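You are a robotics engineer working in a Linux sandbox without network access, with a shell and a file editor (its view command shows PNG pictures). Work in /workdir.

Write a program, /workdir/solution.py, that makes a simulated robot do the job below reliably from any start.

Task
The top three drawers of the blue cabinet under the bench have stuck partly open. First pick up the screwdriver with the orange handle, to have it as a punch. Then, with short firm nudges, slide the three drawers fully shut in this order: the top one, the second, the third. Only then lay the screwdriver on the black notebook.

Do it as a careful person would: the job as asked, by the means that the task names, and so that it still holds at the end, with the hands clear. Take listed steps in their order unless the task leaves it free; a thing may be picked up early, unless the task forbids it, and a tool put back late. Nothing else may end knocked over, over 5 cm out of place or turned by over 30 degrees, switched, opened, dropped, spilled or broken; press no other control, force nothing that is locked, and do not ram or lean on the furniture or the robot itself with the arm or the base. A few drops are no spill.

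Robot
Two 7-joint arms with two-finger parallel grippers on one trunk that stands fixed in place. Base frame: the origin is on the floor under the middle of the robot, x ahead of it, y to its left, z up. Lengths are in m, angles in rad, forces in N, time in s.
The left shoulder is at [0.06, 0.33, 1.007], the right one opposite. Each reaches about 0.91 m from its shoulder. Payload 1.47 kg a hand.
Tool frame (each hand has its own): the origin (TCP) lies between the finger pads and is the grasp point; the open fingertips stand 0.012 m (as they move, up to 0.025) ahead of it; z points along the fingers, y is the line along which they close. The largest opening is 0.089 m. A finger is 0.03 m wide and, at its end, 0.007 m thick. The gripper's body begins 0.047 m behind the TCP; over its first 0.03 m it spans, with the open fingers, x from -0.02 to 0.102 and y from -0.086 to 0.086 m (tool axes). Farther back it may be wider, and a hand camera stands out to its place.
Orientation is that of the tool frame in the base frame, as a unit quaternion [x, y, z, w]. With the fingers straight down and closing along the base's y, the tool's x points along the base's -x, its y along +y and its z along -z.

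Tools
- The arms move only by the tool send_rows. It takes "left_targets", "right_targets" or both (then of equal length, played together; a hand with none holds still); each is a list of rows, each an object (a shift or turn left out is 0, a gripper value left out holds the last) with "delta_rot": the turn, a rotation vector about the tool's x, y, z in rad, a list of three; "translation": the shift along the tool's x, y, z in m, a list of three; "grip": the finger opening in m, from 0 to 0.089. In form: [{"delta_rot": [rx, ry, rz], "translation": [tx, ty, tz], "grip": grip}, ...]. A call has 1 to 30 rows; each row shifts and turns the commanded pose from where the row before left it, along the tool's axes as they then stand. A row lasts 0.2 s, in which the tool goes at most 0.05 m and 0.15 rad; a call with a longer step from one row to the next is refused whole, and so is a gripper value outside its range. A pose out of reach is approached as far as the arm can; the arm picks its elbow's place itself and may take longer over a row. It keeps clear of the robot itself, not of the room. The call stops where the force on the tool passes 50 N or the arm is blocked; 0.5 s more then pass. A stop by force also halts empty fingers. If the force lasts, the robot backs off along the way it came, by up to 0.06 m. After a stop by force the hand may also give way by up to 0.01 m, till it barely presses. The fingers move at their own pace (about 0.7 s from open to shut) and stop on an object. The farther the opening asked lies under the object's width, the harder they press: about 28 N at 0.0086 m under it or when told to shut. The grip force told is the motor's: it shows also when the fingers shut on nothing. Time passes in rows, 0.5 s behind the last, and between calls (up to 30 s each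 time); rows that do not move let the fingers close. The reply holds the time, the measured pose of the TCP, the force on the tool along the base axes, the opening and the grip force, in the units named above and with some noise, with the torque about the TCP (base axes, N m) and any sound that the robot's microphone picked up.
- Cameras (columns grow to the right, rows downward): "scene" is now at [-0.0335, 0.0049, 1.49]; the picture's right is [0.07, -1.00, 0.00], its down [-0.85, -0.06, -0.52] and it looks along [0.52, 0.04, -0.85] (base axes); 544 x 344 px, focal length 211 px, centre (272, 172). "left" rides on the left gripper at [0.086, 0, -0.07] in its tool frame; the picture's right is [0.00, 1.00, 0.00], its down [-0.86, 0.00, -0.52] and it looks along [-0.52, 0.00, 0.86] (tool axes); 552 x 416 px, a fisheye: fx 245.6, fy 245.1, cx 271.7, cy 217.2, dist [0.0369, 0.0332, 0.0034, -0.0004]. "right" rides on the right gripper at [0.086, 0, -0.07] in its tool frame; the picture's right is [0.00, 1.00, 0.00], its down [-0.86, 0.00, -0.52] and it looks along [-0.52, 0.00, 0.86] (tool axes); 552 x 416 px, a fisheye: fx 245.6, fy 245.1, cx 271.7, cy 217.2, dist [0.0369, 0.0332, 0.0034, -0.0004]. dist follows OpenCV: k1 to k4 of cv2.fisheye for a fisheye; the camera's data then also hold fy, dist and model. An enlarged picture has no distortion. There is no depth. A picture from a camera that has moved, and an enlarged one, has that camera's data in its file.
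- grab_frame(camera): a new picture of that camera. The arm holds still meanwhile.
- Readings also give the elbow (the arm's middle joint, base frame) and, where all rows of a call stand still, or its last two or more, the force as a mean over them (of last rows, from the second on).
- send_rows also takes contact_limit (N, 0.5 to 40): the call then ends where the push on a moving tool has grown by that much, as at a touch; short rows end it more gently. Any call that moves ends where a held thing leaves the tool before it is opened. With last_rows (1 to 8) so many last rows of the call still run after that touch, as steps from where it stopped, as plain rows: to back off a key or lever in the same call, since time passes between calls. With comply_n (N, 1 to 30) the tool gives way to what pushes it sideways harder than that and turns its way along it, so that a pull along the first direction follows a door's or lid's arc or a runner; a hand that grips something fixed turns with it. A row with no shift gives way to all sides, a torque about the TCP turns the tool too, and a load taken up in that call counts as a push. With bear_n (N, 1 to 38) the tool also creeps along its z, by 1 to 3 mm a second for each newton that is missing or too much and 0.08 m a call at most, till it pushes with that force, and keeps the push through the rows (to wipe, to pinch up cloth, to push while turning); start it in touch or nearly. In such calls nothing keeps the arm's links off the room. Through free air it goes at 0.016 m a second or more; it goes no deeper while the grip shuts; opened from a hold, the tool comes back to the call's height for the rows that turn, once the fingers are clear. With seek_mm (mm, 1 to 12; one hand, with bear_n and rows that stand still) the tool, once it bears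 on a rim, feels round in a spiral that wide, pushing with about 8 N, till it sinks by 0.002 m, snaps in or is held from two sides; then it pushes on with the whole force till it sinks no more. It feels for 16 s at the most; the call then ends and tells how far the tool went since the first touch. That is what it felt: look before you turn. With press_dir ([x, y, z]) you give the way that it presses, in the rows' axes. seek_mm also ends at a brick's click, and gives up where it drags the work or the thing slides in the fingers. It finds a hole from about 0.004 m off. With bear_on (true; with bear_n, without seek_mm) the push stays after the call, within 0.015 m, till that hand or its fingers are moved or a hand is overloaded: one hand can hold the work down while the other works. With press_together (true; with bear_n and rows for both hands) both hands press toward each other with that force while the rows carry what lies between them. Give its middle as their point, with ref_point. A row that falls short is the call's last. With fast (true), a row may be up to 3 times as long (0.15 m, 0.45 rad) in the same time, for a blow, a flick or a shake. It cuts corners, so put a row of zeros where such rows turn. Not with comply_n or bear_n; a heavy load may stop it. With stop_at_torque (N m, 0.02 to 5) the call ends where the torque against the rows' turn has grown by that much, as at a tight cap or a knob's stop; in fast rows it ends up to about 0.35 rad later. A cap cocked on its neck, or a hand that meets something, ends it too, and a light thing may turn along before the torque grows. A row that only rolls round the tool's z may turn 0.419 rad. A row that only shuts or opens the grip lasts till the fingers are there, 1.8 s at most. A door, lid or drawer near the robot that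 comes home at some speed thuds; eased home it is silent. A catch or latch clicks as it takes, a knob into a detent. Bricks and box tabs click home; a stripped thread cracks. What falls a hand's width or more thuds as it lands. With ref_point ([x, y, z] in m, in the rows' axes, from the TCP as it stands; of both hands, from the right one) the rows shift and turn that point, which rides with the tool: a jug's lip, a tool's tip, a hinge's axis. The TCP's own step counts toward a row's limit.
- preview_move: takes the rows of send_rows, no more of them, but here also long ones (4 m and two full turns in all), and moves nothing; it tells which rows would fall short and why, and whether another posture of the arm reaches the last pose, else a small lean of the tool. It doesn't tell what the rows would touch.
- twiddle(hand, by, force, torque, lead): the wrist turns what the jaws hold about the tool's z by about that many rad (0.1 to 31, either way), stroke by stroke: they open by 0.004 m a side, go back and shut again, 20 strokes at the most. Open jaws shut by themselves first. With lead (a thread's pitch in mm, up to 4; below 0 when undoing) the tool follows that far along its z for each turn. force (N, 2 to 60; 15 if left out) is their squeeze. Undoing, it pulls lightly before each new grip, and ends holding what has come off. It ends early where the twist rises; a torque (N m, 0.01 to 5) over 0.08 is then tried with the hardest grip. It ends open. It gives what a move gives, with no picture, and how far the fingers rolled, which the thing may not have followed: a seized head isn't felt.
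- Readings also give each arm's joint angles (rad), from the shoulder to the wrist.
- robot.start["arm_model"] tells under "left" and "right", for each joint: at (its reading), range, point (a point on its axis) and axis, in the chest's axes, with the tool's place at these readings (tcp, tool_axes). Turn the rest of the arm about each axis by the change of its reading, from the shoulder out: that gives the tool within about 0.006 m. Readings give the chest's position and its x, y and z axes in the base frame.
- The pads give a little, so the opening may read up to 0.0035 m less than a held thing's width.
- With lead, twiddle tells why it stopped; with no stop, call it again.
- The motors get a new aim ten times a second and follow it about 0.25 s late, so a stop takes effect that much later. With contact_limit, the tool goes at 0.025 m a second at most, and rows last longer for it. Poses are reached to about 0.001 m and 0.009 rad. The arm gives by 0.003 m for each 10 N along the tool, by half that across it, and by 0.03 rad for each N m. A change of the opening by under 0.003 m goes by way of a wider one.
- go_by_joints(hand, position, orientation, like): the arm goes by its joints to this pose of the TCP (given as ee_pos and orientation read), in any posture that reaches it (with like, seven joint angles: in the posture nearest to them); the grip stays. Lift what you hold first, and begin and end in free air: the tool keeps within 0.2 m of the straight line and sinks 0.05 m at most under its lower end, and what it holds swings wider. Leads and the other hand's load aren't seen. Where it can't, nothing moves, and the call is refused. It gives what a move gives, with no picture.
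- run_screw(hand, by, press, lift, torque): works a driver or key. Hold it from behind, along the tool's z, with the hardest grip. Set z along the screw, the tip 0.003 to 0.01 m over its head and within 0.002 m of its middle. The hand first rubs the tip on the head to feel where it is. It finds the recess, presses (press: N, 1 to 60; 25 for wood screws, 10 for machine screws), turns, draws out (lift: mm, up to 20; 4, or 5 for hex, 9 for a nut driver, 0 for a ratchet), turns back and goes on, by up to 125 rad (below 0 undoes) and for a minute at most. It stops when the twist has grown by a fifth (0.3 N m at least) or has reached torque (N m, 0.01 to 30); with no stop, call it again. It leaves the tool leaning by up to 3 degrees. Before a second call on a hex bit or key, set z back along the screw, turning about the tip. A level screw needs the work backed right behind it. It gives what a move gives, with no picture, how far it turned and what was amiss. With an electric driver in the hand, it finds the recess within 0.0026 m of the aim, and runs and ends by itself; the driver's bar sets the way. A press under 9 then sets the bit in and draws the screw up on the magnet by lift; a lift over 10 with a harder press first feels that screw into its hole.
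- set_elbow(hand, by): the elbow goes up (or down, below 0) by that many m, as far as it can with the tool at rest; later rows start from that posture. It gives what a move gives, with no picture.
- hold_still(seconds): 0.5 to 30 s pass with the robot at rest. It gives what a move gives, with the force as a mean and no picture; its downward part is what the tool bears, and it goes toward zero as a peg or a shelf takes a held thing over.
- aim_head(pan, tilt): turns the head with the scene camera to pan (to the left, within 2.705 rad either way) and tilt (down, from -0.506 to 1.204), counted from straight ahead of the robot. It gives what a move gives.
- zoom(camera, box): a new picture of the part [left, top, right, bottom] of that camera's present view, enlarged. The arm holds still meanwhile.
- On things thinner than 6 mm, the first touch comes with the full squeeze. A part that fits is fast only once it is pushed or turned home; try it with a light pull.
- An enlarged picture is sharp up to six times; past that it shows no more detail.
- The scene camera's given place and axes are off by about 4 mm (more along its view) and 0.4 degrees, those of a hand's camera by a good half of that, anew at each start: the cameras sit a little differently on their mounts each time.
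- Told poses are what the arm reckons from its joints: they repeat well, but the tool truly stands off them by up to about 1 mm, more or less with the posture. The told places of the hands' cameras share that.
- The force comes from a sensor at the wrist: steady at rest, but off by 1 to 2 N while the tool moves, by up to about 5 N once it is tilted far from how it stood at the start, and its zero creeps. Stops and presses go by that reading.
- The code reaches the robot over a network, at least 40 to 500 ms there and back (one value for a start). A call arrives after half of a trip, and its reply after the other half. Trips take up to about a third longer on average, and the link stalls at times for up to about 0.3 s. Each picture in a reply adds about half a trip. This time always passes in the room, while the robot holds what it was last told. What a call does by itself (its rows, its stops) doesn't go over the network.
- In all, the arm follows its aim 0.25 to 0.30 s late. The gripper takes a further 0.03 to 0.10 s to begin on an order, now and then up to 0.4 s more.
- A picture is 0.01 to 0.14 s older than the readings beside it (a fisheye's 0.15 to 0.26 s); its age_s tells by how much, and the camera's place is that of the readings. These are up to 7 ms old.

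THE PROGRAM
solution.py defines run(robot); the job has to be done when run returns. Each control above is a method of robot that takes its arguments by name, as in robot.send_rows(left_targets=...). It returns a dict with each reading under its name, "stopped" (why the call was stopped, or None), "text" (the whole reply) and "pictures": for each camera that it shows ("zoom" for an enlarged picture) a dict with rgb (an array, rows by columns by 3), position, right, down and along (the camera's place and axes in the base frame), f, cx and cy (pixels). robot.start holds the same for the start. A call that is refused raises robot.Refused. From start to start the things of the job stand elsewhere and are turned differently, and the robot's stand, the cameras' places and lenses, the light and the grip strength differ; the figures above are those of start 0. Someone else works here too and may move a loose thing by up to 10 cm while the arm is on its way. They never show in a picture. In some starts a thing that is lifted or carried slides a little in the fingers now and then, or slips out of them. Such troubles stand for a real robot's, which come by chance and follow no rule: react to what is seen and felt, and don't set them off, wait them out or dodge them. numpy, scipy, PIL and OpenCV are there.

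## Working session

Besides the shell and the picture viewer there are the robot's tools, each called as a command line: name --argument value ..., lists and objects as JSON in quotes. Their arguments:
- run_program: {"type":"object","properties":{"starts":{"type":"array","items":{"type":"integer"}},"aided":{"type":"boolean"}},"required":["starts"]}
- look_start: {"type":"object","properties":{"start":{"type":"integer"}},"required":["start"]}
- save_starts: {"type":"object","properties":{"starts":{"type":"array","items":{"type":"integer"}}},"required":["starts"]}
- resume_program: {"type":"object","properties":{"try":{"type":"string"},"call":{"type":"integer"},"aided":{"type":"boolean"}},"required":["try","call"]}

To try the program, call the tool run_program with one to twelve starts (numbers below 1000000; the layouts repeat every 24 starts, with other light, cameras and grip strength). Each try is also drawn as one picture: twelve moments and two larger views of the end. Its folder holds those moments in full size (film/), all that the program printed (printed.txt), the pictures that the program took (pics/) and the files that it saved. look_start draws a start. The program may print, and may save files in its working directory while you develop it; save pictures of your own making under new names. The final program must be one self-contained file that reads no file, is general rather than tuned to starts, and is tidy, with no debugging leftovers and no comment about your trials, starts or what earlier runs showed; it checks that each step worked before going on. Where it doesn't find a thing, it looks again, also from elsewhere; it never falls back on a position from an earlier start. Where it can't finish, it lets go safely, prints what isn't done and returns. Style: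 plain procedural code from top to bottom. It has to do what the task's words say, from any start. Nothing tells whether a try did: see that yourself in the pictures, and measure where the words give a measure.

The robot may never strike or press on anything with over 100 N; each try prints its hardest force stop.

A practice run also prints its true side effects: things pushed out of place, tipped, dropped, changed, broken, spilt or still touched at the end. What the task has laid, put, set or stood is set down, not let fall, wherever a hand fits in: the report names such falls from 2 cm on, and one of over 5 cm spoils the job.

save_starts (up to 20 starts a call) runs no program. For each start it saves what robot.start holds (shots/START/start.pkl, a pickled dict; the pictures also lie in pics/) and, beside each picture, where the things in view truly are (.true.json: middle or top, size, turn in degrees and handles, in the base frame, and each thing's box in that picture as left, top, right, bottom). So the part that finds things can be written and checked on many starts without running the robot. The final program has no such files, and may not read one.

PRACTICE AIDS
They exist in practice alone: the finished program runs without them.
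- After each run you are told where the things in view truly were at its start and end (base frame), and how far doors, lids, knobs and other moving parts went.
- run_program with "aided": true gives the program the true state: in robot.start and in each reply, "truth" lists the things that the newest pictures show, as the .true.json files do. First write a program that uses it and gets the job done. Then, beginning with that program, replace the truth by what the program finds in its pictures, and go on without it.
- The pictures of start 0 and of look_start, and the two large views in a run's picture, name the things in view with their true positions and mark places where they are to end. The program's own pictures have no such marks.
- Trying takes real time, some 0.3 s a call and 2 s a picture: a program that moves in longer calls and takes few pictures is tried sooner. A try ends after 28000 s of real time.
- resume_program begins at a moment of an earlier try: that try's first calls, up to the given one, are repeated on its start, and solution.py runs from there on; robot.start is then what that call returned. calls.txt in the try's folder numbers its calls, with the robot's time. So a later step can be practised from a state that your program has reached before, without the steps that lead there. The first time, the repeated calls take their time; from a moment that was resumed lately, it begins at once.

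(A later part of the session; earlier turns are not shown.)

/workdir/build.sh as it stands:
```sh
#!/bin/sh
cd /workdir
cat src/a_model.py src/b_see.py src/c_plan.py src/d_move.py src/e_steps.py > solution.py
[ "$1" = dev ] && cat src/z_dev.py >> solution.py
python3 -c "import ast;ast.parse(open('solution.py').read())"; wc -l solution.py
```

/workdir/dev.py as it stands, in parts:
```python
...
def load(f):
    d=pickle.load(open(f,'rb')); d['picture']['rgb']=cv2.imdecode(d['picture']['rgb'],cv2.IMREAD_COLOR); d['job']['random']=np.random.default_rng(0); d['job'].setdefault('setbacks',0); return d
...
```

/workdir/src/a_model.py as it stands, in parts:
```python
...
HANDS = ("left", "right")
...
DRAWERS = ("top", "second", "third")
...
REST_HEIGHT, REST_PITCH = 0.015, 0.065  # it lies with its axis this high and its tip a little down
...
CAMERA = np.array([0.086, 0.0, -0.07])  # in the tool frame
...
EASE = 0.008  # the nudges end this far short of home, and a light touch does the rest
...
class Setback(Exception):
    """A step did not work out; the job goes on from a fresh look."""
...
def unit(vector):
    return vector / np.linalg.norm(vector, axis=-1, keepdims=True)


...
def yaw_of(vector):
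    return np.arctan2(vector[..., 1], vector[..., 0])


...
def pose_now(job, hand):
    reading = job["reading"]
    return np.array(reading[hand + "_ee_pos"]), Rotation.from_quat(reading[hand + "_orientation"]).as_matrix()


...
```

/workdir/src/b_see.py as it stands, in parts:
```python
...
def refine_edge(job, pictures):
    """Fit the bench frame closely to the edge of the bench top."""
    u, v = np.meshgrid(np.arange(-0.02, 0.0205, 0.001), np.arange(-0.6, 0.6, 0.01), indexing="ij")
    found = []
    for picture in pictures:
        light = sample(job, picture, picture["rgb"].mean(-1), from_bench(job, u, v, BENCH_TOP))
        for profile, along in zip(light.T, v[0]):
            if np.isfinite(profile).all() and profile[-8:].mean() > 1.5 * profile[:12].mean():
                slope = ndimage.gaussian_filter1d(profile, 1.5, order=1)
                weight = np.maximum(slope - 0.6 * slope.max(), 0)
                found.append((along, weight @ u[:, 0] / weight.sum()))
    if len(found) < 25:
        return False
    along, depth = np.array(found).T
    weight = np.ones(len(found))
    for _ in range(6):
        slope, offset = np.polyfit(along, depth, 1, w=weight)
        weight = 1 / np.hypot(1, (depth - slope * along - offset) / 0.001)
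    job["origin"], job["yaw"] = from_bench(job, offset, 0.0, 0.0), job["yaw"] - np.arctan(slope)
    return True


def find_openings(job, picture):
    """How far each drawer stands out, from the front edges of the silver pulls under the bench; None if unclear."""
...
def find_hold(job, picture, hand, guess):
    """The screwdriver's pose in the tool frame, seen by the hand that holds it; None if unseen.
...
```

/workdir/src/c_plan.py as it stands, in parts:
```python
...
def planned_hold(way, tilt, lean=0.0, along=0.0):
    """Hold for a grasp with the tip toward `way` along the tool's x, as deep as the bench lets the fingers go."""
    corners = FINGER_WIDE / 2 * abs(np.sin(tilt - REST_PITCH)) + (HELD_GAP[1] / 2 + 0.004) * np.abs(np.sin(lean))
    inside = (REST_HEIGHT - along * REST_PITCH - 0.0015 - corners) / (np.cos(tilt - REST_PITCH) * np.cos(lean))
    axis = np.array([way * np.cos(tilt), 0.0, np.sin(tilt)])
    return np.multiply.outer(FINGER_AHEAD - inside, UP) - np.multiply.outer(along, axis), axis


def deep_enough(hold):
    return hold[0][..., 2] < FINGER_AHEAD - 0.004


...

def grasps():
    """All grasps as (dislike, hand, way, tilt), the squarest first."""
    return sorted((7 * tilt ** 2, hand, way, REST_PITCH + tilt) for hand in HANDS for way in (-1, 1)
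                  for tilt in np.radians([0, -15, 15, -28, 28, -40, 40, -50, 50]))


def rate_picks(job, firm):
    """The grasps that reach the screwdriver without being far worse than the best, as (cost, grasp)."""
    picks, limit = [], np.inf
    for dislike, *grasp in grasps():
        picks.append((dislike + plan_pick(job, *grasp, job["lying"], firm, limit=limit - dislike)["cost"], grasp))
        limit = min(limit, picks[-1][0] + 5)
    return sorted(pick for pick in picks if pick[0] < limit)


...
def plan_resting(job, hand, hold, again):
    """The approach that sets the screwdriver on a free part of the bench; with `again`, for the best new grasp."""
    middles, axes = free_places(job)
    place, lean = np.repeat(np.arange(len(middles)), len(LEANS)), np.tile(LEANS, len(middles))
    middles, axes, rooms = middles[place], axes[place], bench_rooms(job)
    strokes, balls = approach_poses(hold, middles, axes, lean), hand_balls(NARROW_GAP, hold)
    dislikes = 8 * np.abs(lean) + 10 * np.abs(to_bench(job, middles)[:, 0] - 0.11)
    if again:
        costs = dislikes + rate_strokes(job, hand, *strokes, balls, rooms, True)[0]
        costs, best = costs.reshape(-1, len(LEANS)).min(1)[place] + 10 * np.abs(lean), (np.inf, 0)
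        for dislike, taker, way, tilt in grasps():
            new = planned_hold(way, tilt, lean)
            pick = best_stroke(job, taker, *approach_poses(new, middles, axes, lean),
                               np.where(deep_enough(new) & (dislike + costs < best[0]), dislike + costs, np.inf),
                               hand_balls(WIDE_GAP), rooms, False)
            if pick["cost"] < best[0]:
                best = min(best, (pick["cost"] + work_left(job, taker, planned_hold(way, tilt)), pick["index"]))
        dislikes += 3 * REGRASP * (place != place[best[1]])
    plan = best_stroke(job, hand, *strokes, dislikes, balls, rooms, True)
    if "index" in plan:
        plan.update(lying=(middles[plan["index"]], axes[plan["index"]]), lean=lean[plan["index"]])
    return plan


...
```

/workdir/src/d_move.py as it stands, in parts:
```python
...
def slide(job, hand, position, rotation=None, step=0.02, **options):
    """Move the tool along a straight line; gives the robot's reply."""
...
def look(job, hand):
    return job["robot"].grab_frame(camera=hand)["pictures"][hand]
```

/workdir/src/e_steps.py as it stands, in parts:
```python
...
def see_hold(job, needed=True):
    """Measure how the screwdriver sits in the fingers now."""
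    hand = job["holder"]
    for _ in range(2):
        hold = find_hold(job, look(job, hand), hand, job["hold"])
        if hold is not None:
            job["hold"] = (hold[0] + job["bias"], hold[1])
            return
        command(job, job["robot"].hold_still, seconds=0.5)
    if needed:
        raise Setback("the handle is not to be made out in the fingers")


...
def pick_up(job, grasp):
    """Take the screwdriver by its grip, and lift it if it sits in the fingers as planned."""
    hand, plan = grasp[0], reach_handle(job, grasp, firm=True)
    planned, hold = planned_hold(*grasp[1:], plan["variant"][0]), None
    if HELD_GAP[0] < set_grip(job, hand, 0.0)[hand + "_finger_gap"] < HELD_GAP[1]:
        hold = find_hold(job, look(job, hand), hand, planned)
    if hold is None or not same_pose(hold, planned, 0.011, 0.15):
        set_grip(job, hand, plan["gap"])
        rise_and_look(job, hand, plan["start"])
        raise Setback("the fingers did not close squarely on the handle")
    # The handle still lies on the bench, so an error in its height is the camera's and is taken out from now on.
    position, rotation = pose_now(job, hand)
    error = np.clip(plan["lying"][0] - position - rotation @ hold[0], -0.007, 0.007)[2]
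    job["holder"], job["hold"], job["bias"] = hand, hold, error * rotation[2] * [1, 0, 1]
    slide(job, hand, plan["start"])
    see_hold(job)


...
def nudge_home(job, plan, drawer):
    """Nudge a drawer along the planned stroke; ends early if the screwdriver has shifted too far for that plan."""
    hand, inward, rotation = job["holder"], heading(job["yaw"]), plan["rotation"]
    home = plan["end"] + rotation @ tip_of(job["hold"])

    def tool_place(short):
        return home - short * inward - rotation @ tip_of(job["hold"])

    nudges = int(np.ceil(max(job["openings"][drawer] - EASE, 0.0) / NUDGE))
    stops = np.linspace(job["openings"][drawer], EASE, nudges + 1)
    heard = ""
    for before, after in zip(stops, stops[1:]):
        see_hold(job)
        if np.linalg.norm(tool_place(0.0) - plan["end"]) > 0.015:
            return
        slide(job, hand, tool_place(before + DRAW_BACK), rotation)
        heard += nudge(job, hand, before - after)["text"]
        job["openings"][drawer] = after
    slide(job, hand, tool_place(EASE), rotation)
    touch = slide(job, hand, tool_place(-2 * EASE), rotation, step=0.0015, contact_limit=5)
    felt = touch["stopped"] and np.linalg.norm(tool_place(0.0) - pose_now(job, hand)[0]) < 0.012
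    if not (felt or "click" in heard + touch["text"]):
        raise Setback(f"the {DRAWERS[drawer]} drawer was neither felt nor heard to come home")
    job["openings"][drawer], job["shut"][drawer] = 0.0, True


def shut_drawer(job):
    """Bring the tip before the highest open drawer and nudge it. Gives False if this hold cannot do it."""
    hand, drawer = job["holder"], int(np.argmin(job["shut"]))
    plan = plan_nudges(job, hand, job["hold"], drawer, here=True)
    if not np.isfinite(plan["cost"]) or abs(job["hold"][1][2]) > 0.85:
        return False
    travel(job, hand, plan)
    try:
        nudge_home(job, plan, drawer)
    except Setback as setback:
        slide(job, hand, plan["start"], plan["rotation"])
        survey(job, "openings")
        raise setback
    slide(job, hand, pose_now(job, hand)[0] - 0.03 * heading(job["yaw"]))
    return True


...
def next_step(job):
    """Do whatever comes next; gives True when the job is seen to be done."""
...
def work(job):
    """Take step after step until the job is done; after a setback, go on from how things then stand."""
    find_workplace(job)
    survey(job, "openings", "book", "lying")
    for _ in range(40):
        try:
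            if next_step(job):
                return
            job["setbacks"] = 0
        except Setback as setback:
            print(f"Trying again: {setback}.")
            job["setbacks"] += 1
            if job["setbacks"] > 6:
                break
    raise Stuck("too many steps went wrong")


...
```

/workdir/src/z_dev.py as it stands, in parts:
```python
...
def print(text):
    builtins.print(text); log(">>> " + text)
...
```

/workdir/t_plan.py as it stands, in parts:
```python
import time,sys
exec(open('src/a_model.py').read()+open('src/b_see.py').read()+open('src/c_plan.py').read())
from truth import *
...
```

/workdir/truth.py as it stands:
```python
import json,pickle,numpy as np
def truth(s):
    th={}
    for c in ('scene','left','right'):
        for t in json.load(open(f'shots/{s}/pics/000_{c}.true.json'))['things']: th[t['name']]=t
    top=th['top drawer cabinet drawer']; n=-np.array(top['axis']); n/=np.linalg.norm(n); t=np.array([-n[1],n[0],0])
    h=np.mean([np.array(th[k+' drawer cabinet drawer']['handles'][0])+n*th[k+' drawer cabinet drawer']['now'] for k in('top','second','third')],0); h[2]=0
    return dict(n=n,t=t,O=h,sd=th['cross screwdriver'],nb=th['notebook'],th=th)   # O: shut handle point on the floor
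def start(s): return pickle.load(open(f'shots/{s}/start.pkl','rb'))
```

View /workdir/m.png

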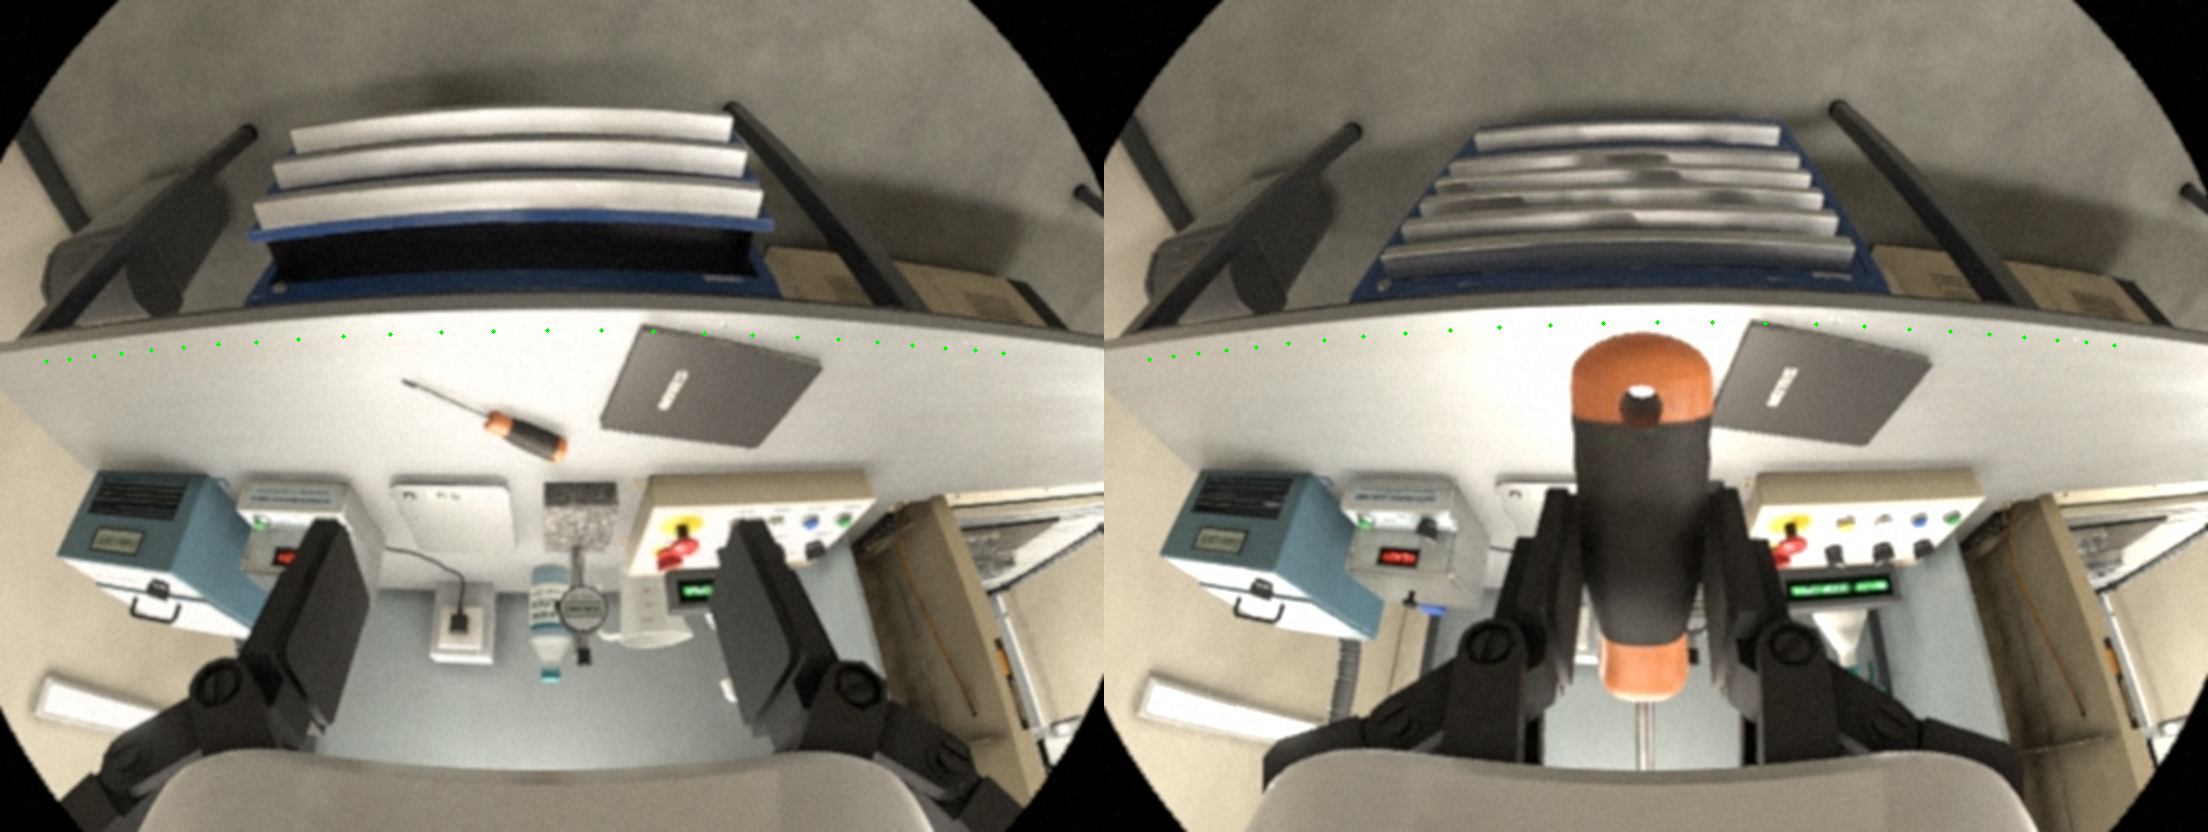

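```bash
cd /workdir && python3 - <<'EOF'
def sub(f,*pairs):
    s=open(f).read()
    for a,b in pairs:
        assert s.count(a)==1,(f,a,s.count(a)); s=s.replace(a,b)
    open(f,'w').write(s)
sub('src/b_see.py',('''    """Fit the bench frame closely to the edge of the bench top."""
    u, v = np.meshgrid(np.arange(-0.02, 0.0205, 0.001),''','''    """Fit the bench frame closely to the edge of the top; a first guess may lie on the foot of its front band."""
    u, v = np.meshgrid(np.arange(-0.02, 0.0425, 0.001),'''))
sub('src/c_plan.py',('''def deep_enough(hold):
''','''def measurable(hold):
    """Whether the hand's camera sees the handle enough from the side to tell where the tip is."""
    return abs(hold[1] @ unit(hold[0] - CAMERA)) < 0.94


def deep_enough(hold):
'''),
('''def grasps():
    """All grasps as (dislike, hand, way, tilt), the squarest first."""
    return sorted((7 * tilt ** 2, hand, way, REST_PITCH + tilt) for hand in HANDS for way in (-1, 1)
                  for tilt in np.radians([0, -15, 15, -28, 28, -40, 40, -50, 50]))
''','''def grasps(firm):
    """All grasps as (dislike, hand, way, tilt), the squarest first."""
    return sorted((7 * (tilt - REST_PITCH) ** 2, hand, way, tilt) for hand in HANDS for way in (-1, 1)
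                  for tilt in REST_PITCH + np.radians([0, -15, 15, -28, 28, -40, 40, -50, 50])
                  if not firm or measurable(planned_hold(way, tilt)))
'''),('for dislike, *grasp in grasps():','for dislike, *grasp in grasps(firm):'),('for dislike, taker, way, tilt in grasps():','for dislike, taker, way, tilt in grasps(firm=True):'))
sub('src/e_steps.py',
('''        hold = find_hold(job, look(job, hand), hand, job["hold"])
        if hold is not None:
            job["hold"] = (hold[0] + job["bias"]''','''        hold = find_hold(job, look(job, hand), hand, (job["hold"][0] - job["bias"], job["hold"][1]))
        if hold is not None:
            job["hold"] = (hold[0] + job["bias"]'''),
('''    job["holder"], job["hold"], job["bias"] = hand, hold, error * rotation[2] * [1, 0, 1]
''','''    job["bias"] = error * rotation[2] * [1, 0, 1]
    job["holder"], job["hold"] = hand, (hold[0] + job["bias"], hold[1])
'''),
('''    touch = slide(job, hand, tool_place(-2 * EASE), rotation, step=0.0015, contact_limit=5)
    felt = touch["stopped"] and np.linalg.norm(tool_place(0.0) - pose_now(job, hand)[0]) < 0.012
    if not (felt or "click" in heard + touch["text"]):
        raise Setback(f"the {DRAWERS[drawer]} drawer was neither felt nor heard to come home")
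''','''    touch = slide(job, hand, tool_place(-3 * EASE), rotation, step=0.0015, contact_limit=5)
    # A drawer clicks as it comes home. One that was home already is silent, but then its stop is felt.
    felt = touch["stopped"] and np.linalg.norm(tool_place(0.0) - pose_now(job, hand)[0]) < 2 * EASE
    if not ("click" in heard + touch["text"] or (felt and nudges <= 1)):
        raise Setback(f"the {DRAWERS[drawer]} drawer was not heard or felt to come home")
'''),
('''    if not np.isfinite(plan["cost"]) or abs(job["hold"][1][2]) > 0.85:''','''    if not (np.isfinite(plan["cost"]) and measurable(job["hold"]) and abs(job["hold"][1][2]) < 0.85):'''),
('''        try:
            if next_step(job):
                return
            job["setbacks"] = 0
        except Setback as setback:
''','''        stage = (job["holder"], job["shut"].sum())
        try:
            if next_step(job):
                return
            if (job["holder"], job["shut"].sum()) != stage:
                job["setbacks"] = 0
        except Setback as setback:
'''))
EOF
cat > t_edge.py <<'EOF'
exec(open("dev.py").read())
from truth import truth
E=[]
for run in sorted(sum((glob.glob(f'runs/{p}') for p in sys.argv[1].split(',')),[])):
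    s=int(run.split('start')[1]); T=truth(s%24); out=''
    for f in sorted(glob.glob(run+'/look*overview*'))[:4]:
        d=load(f); job,pic=d['job'],d['picture']
        err=lambda:f"{(job['origin']-T['O'])@T['n']*1000+25:5.1f} {np.degrees(job['yaw']-yaw_of(T['n'])):5.2f}"
        if not out: out=err()+' ||'
        ok=refine_edge(job,[pic]); o=find_openings(job,pic); t=np.array([d['truth'].get(k+' drawer cabinet drawer',{'now':np.nan})['now'] for k in DRAWERS])
        out+=f" {err()}{'' if ok else 'X'} {None if o is None else ((o-t)*1000).round()} |"; E.append([float(x) for x in err().split()])
    if run[5:8] in sys.argv[2:]: print(run[5:],out)
E=np.array(E); print(len(E),E.mean(0),E.std(0),E.min(0),E.max(0))
EOF
python3 t_edge.py '016*,017*,018*,020*,028*,029*' 029; cat t_chain.py | head -70
```

```text
029_start30  -2.6  1.96 ||   1.8 -0.15 [-3. -3. -4.] |   4.2  0.33 [4. 3. 6.] |   5.5  0.53 [16.  3.  6.] |   5.4  0.33 [12. 10.  6.] |
029_start35   0.1 -0.19 ||   1.2 -0.44 [-3. -3. -4.] |   0.1 -0.25 [-0. -0. -1.] |   0.4 -0.22 [-0.  1. -5.] |   0.0 -0.03 [ 0. -1. -0.] |
029_start37   0.3 -0.40 ||  -2.8  0.40 [-1. -2. -2.] |   4.6  0.12 [ 2.  0. -0.] |   4.3 -0.47 [0. 0. 0.] |
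029_start38   3.2  0.13 ||   3.6 -0.20 [-2. -2. -2.] |  -0.0  0.67 [3. 2. 1.] |   1.0  0.28 [2. 0. 0.] |   2.5  0.25 [ 2.  3. -2.] |
029_start39   1.4  0.16 ||  -1.6  0.24 [-1. -2.  0.] |  -3.5  0.11 [1. 8. 4.] |  -3.7 -0.15 [11.  9.  1.] |
029_start40  -1.9 -0.08 ||  -2.7 -0.20 [-1. -1. -2.] |  -3.0 -0.20 [ 1. 11. -1.] |  -3.6 -0.17 [ 0. -0. -1.] |  -3.4 -0.20 [ 1.  1. -2.] |
029_start42   2.0 -0.28 ||   0.3  0.07 [-2. -2. -2.] |   3.8  0.21 [ 2.  1. -1.] |   5.7  0.40 [2. 1. 1.] |   3.5  0.20 [ 3.  0. -0.] |
029_start43   2.0  0.12 ||  -0.3  0.11 [ 0. -1.  0.] |  -0.9  0.26 [-1. -2.  0.] |   0.6 -0.04 [ 1. -3.  8.] |  -0.1  0.41 [ 0. -3. -2.] |
029_start46   2.1 -0.14 ||  -0.3  0.36 [-1. -1. -0.] |   1.4  0.58 [ 3. -1. -0.] |  -1.6  0.27 [ 2. -1.  0.] |
029_start47   4.4  0.05 ||   6.3  0.24 [-1. -2. -2.] |   2.3  0.53 [11. -1.  1.] |   3.8  0.23 [ 1.  1. -1.] |
029_start51 -23.5 -0.37 ||  -0.4  0.08 [-1. -2. -2.] |   2.9 -0.32 [ 2. -0. -3.] |  -1.3 -0.09 [ 2. -0. -0.] |  -2.4 -0.04 [ 3.  1. -1.] |
029_start54 -27.8 -0.49 ||  -3.3  0.57 [-3. -3. -3.] |  -3.0  0.65 [-3. -3. -3.] |  -5.2  0.31 [-2. -3. -2.] |  -3.2  0.15 [11.  2.  0.] |
192 [ 0.301 -0.001] [3.078 0.262] [-6.1  -0.88] [7.3  0.67]
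"""plan-level simulation of the whole job"""
import time,sys
exec(open('t_plan.py').read().split("if __name__")[0])
def chain(job):
    out=[]; worst=0
    for h in HANDS:
        p=plan_parking(job,h); setq(job,h,p['joints'])
    parked={h:joints_now(job,h) for h in HANDS}
    for step in range(14):
        t0=time.process_time()
        if job['holder'] is None:
            for h in HANDS: setq(job,h,parked[h])
            g=choose_grasp(job)
            if g is None:
                picks=rate_picks(job,False)
                if not picks: return out+['NO GRASP'],False,worst
                g=picks[0][1]; pk=plan_pick(job,*g,job['lying'],False,True); sh=plan_drag(job,g[0],job['lying'])
                job['lying']=(job['lying'][0]+sh,heading(yaw_of(job['lying'][1])+0.5*pk['variant'][2],REST_PITCH)); out.append(f'drag{np.linalg.norm(sh):.2f}')
            else:
                pk=plan_pick(job,*g,job['lying'],True,True)
                if not np.isfinite(pk['cost']): return out+['PICK inf here'],False,worst
                job['holder']=g[0]; job['hold']=planned_hold(*g[1:],pk['variant'][0]); setq(job,g[0],pk['joints'])
                out.append(f"pick {g[0][0]}{g[1]:+d} {np.degrees(g[2]-REST_PITCH):.0f} ({pk['cost']:.1f})")
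        else:
            h=job['holder']
            if not job['shut'].all():
                k=int(np.argmin(job['shut'])); p=plan_nudges(job,h,job['hold'],k,True)
                if abs(job['hold'][1][2])>0.85: p={'cost':np.inf}
                if np.isfinite(p['cost']):
                    out.append(f"n{k}({p['cost']:.1f} dq{np.linalg.norm(p['joints']-joints_now(job,h)):.1f})"); job['shut'][k]=True; job['openings'][k]=0; setq(job,h,p['joints'])
            else:
                p=plan_laying(job,h,job['hold'],True)
                if np.isfinite(p['cost']): return out+[f"lay({p['cost']:.1f})"],True,worst
            if not np.isfinite(p['cost']):
                p=plan_resting(job,h,job['hold'],True)
                if not np.isfinite(p['cost']): return out+['NO REST'],False,worst
                b=to_bench(job,p['lying'][0]); out.append(f"REST u{b[0]:.2f} v{b[1]:.2f} y{np.degrees(wrap(yaw_of(p['lying'][1])-job['yaw'])):.0f} l{p['lean']}")
                r=job['random']; job['lying']=(p['lying'][0]+r.normal(0,0.004,3)*[1,1,0],heading(yaw_of(p['lying'][1])+r.normal(0,0.03),REST_PITCH)); job['holder']=None
        worst=max(worst,time.process_time()-t0)
    return out+['LOOP'],False,worst
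if __name__=='__main__':
    if sys.argv[1]=='base':
        for s in map(int,sys.argv[2:]):
            o,ok,w=chain(mkjob(s)); print(s,'OK' if ok else 'FAIL',*o,f'{w:.0f}s',flush=True)
    else:
        mode,seed,N=sys.argv[1],int(sys.argv[2]),int(sys.argv[3]); rng=np.random.default_rng(seed); bad=0
        for k in range(N):
            s=k%24 if len(sys.argv)<5 else int(sys.argv[4+k%(len(sys.argv)-4)]); job=mkjob(s); m0,a0=job['lying']
            while True:
                if mode=='move':
                    mid=m0+rng.uniform(0.05,0.1)*heading(rng.uniform(0,2*np.pi)); ax=heading(yaw_of(a0)+rng.uniform(-0.2,0.2),REST_PITCH)
                else:
                    mid=m0+rng.uniform(0.0,0.2)*heading(rng.uniform(0,2*np.pi)); ax=heading(yaw_of(a0)+rng.uniform(-1.2,1.2),REST_PITCH)
                d=to_bench(job,mid+np.array([[BUTT],[TIP],[0.0]])*ax)[:,0]
                if d[0]<0.262 and d[1]<0.275 and d[2]<0.26 and d[2]>0.015 and d[0]>0.0 and d[1]>-0.08 and not np.any(on_notebook(job,mid+np.linspace(BUTT,TIP,9)[:,None]*ax,-0.018)): break
            job['lying']=(mid,ax); b=to_bench(job,mid); o,ok,w=chain(job); bad+=not ok
            if not ok or len(o)>5: print(s,f'u {b[0]:.3f} v {b[1]:.3f} yaw {np.degrees(wrap(yaw_of(ax)-job["yaw"])):.0f}','OK' if ok else 'FAIL',*o,f'{w:.0f}s',flush=True)
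        print('bad',bad,'of',N)
```

```bash
cd /workdir && export OMP_NUM_THREADS=1 OPENBLAS_NUM_THREADS=1; (python3 t_chain.py base $(seq 0 11) > /tmp/a.txt; python3 t_chain.py move 5 48 > /tmp/c.txt) & (python3 t_chain.py base $(seq 12 23) > /tmp/b.txt; python3 t_chain.py drop 6 48 > /tmp/d.txt) & wait; cat /tmp/a.txt /tmp/b.txt | cut -c1-200; grep -h 'FAIL\|bad' /tmp/c.txt /tmp/d.txt | cut -c1-250; grep -c REST /tmp/c.txt /tmp/d.txt
```

```text
Still running in the background as job /tmp/bash_jobs.1000/08f49966d055 (pid 7471).
```

```bash
cat /tmp/bash_jobs.1000/08f49966d055/stdout /tmp/bash_jobs.1000/08f49966d055/stderr
```

```text
0 OK pick r+1 15 (0.9) n0(0.5 dq2.5) n1(0.1 dq0.3) n2(0.2 dq0.3) lay(0.7) 6s
1 OK pick l+1 28 (1.0) n0(0.7 dq2.3) n1(0.8 dq0.6) n2(1.3 dq0.3) lay(0.5) 10s
2 OK pick r+1 0 (5.3) n0(0.7 dq1.7) n1(1.3 dq0.7) n2(0.8 dq3.5) lay(3.0) 7s
3 OK pick r-1 -40 (1.0) REST u0.05 v0.00 y-90 l0.0 pick l+1 15 (2.6) n0(0.6 dq2.5) n1(0.3 dq0.6) n2(0.4 dq0.6) lay(0.5) 11s
4 OK pick r+1 0 (0.6) n0(0.8 dq2.0) n1(1.6 dq0.6) n2(0.5 dq1.4) lay(2.1) 9s
5 OK pick r+1 15 (0.5) n0(0.6 dq1.3) n1(1.7 dq3.4) n2(0.4 dq1.0) lay(0.9) 10s
6 OK pick r-1 -28 (1.8) n0(2.5 dq3.1) n1(1.8 dq0.4) n2(1.7 dq0.5) REST u0.05 v0.20 y-90 l0.17 pick l+1 15 (3.1) lay(0.1) 3s
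7 OK pick r+1 15 (1.0) n0(1.5 dq2.1) n1(3.2 dq1.1) n2(0.4 dq0.6) lay(0.7) 7s
8 OK pick l-1 -15 (0.8) n0(0.9 dq2.4) n1(1.9 dq0.5) n2(1.8 dq1.8) lay(0.5) 11s
9 OK pick r+1 0 (1.1) n0(0.6 dq1.2) n1(1.4 dq0.7) n2(1.0 dq3.7) lay(1.7) 9s
10 OK pick r+1 15 (0.5) n0(0.9 dq1.4) n1(2.1 dq1.7) n2(0.6 dq0.5) lay(0.7) 7s
11 OK pick r+1 15 (0.7) n0(0.8 dq2.0) n1(1.7 dq3.3) n2(0.8 dq1.2) lay(1.8) 11s
12 OK pick r-1 0 (0.9) n0(0.8 dq2.3) n1(1.4 dq0.4) n2(1.0 dq3.9) lay(0.8) 5s
13 OK pick l-1 -15 (0.9) n0(1.0 dq3.1) n1(1.8 dq0.5) n2(1.6 dq1.8) lay(0.5) 11s
14 OK pick r+1 0 (0.9) n0(0.5 dq2.3) n1(0.3 dq0.2) n2(0.2 dq0.8) REST u0.05 v0.00 y-60 l0.0 pick l+1 15 (0.8) lay(0.4) 6s
15 OK pick l+1 15 (1.1) n0(0.7 dq3.5) n1(0.1 dq0.4) n2(0.1 dq0.4) lay(1.2) 6s
16 OK pick r+1 28 (0.6) n0(1.2 dq1.9) n1(2.3 dq0.3) n2(1.3 dq3.8) lay(1.3) 8s
17 OK pick r+1 0 (1.4) n0(0.8 dq2.0) n1(1.3 dq0.6) n2(0.9 dq3.7) lay(0.7) 5s
18 OK pick l+1 0 (2.8) n0(0.7 dq2.9) n1(0.4 dq0.3) n2(0.8 dq1.0) lay(0.5) 11s
19 OK pick r+1 15 (0.8) n0(1.1 dq3.5) n1(1.4 dq4.1) n2(0.7 dq0.3) lay(2.9) 11s
20 OK pick r+1 28 (1.5) n0(0.7 dq2.2) n1(0.5 dq0.4) n2(0.3 dq0.4) lay(4.2) 8s
21 OK pick r-1 15 (0.6) n0(0.6 dq1.2) n1(2.3 dq0.3) n2(1.2 dq4.0) lay(0.8) 13s
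22 OK pick l-1 -15 (3.9) n0(0.9 dq3.1) n1(0.7 dq0.4) n2(0.3 dq0.6) lay(0.5) 2s
23 OK pick r+1 15 (2.5) n0(0.8 dq1.9) n1(1.1 dq0.3) n2(0.5 dq1.3) lay(0.6) 5s
bad 0 of 48
bad 0 of 48
/tmp/c.txt:6
/tmp/d.txt:7
```

```bash
cd /workdir && ./build.sh dev
```

```text
1368 solution.py
```

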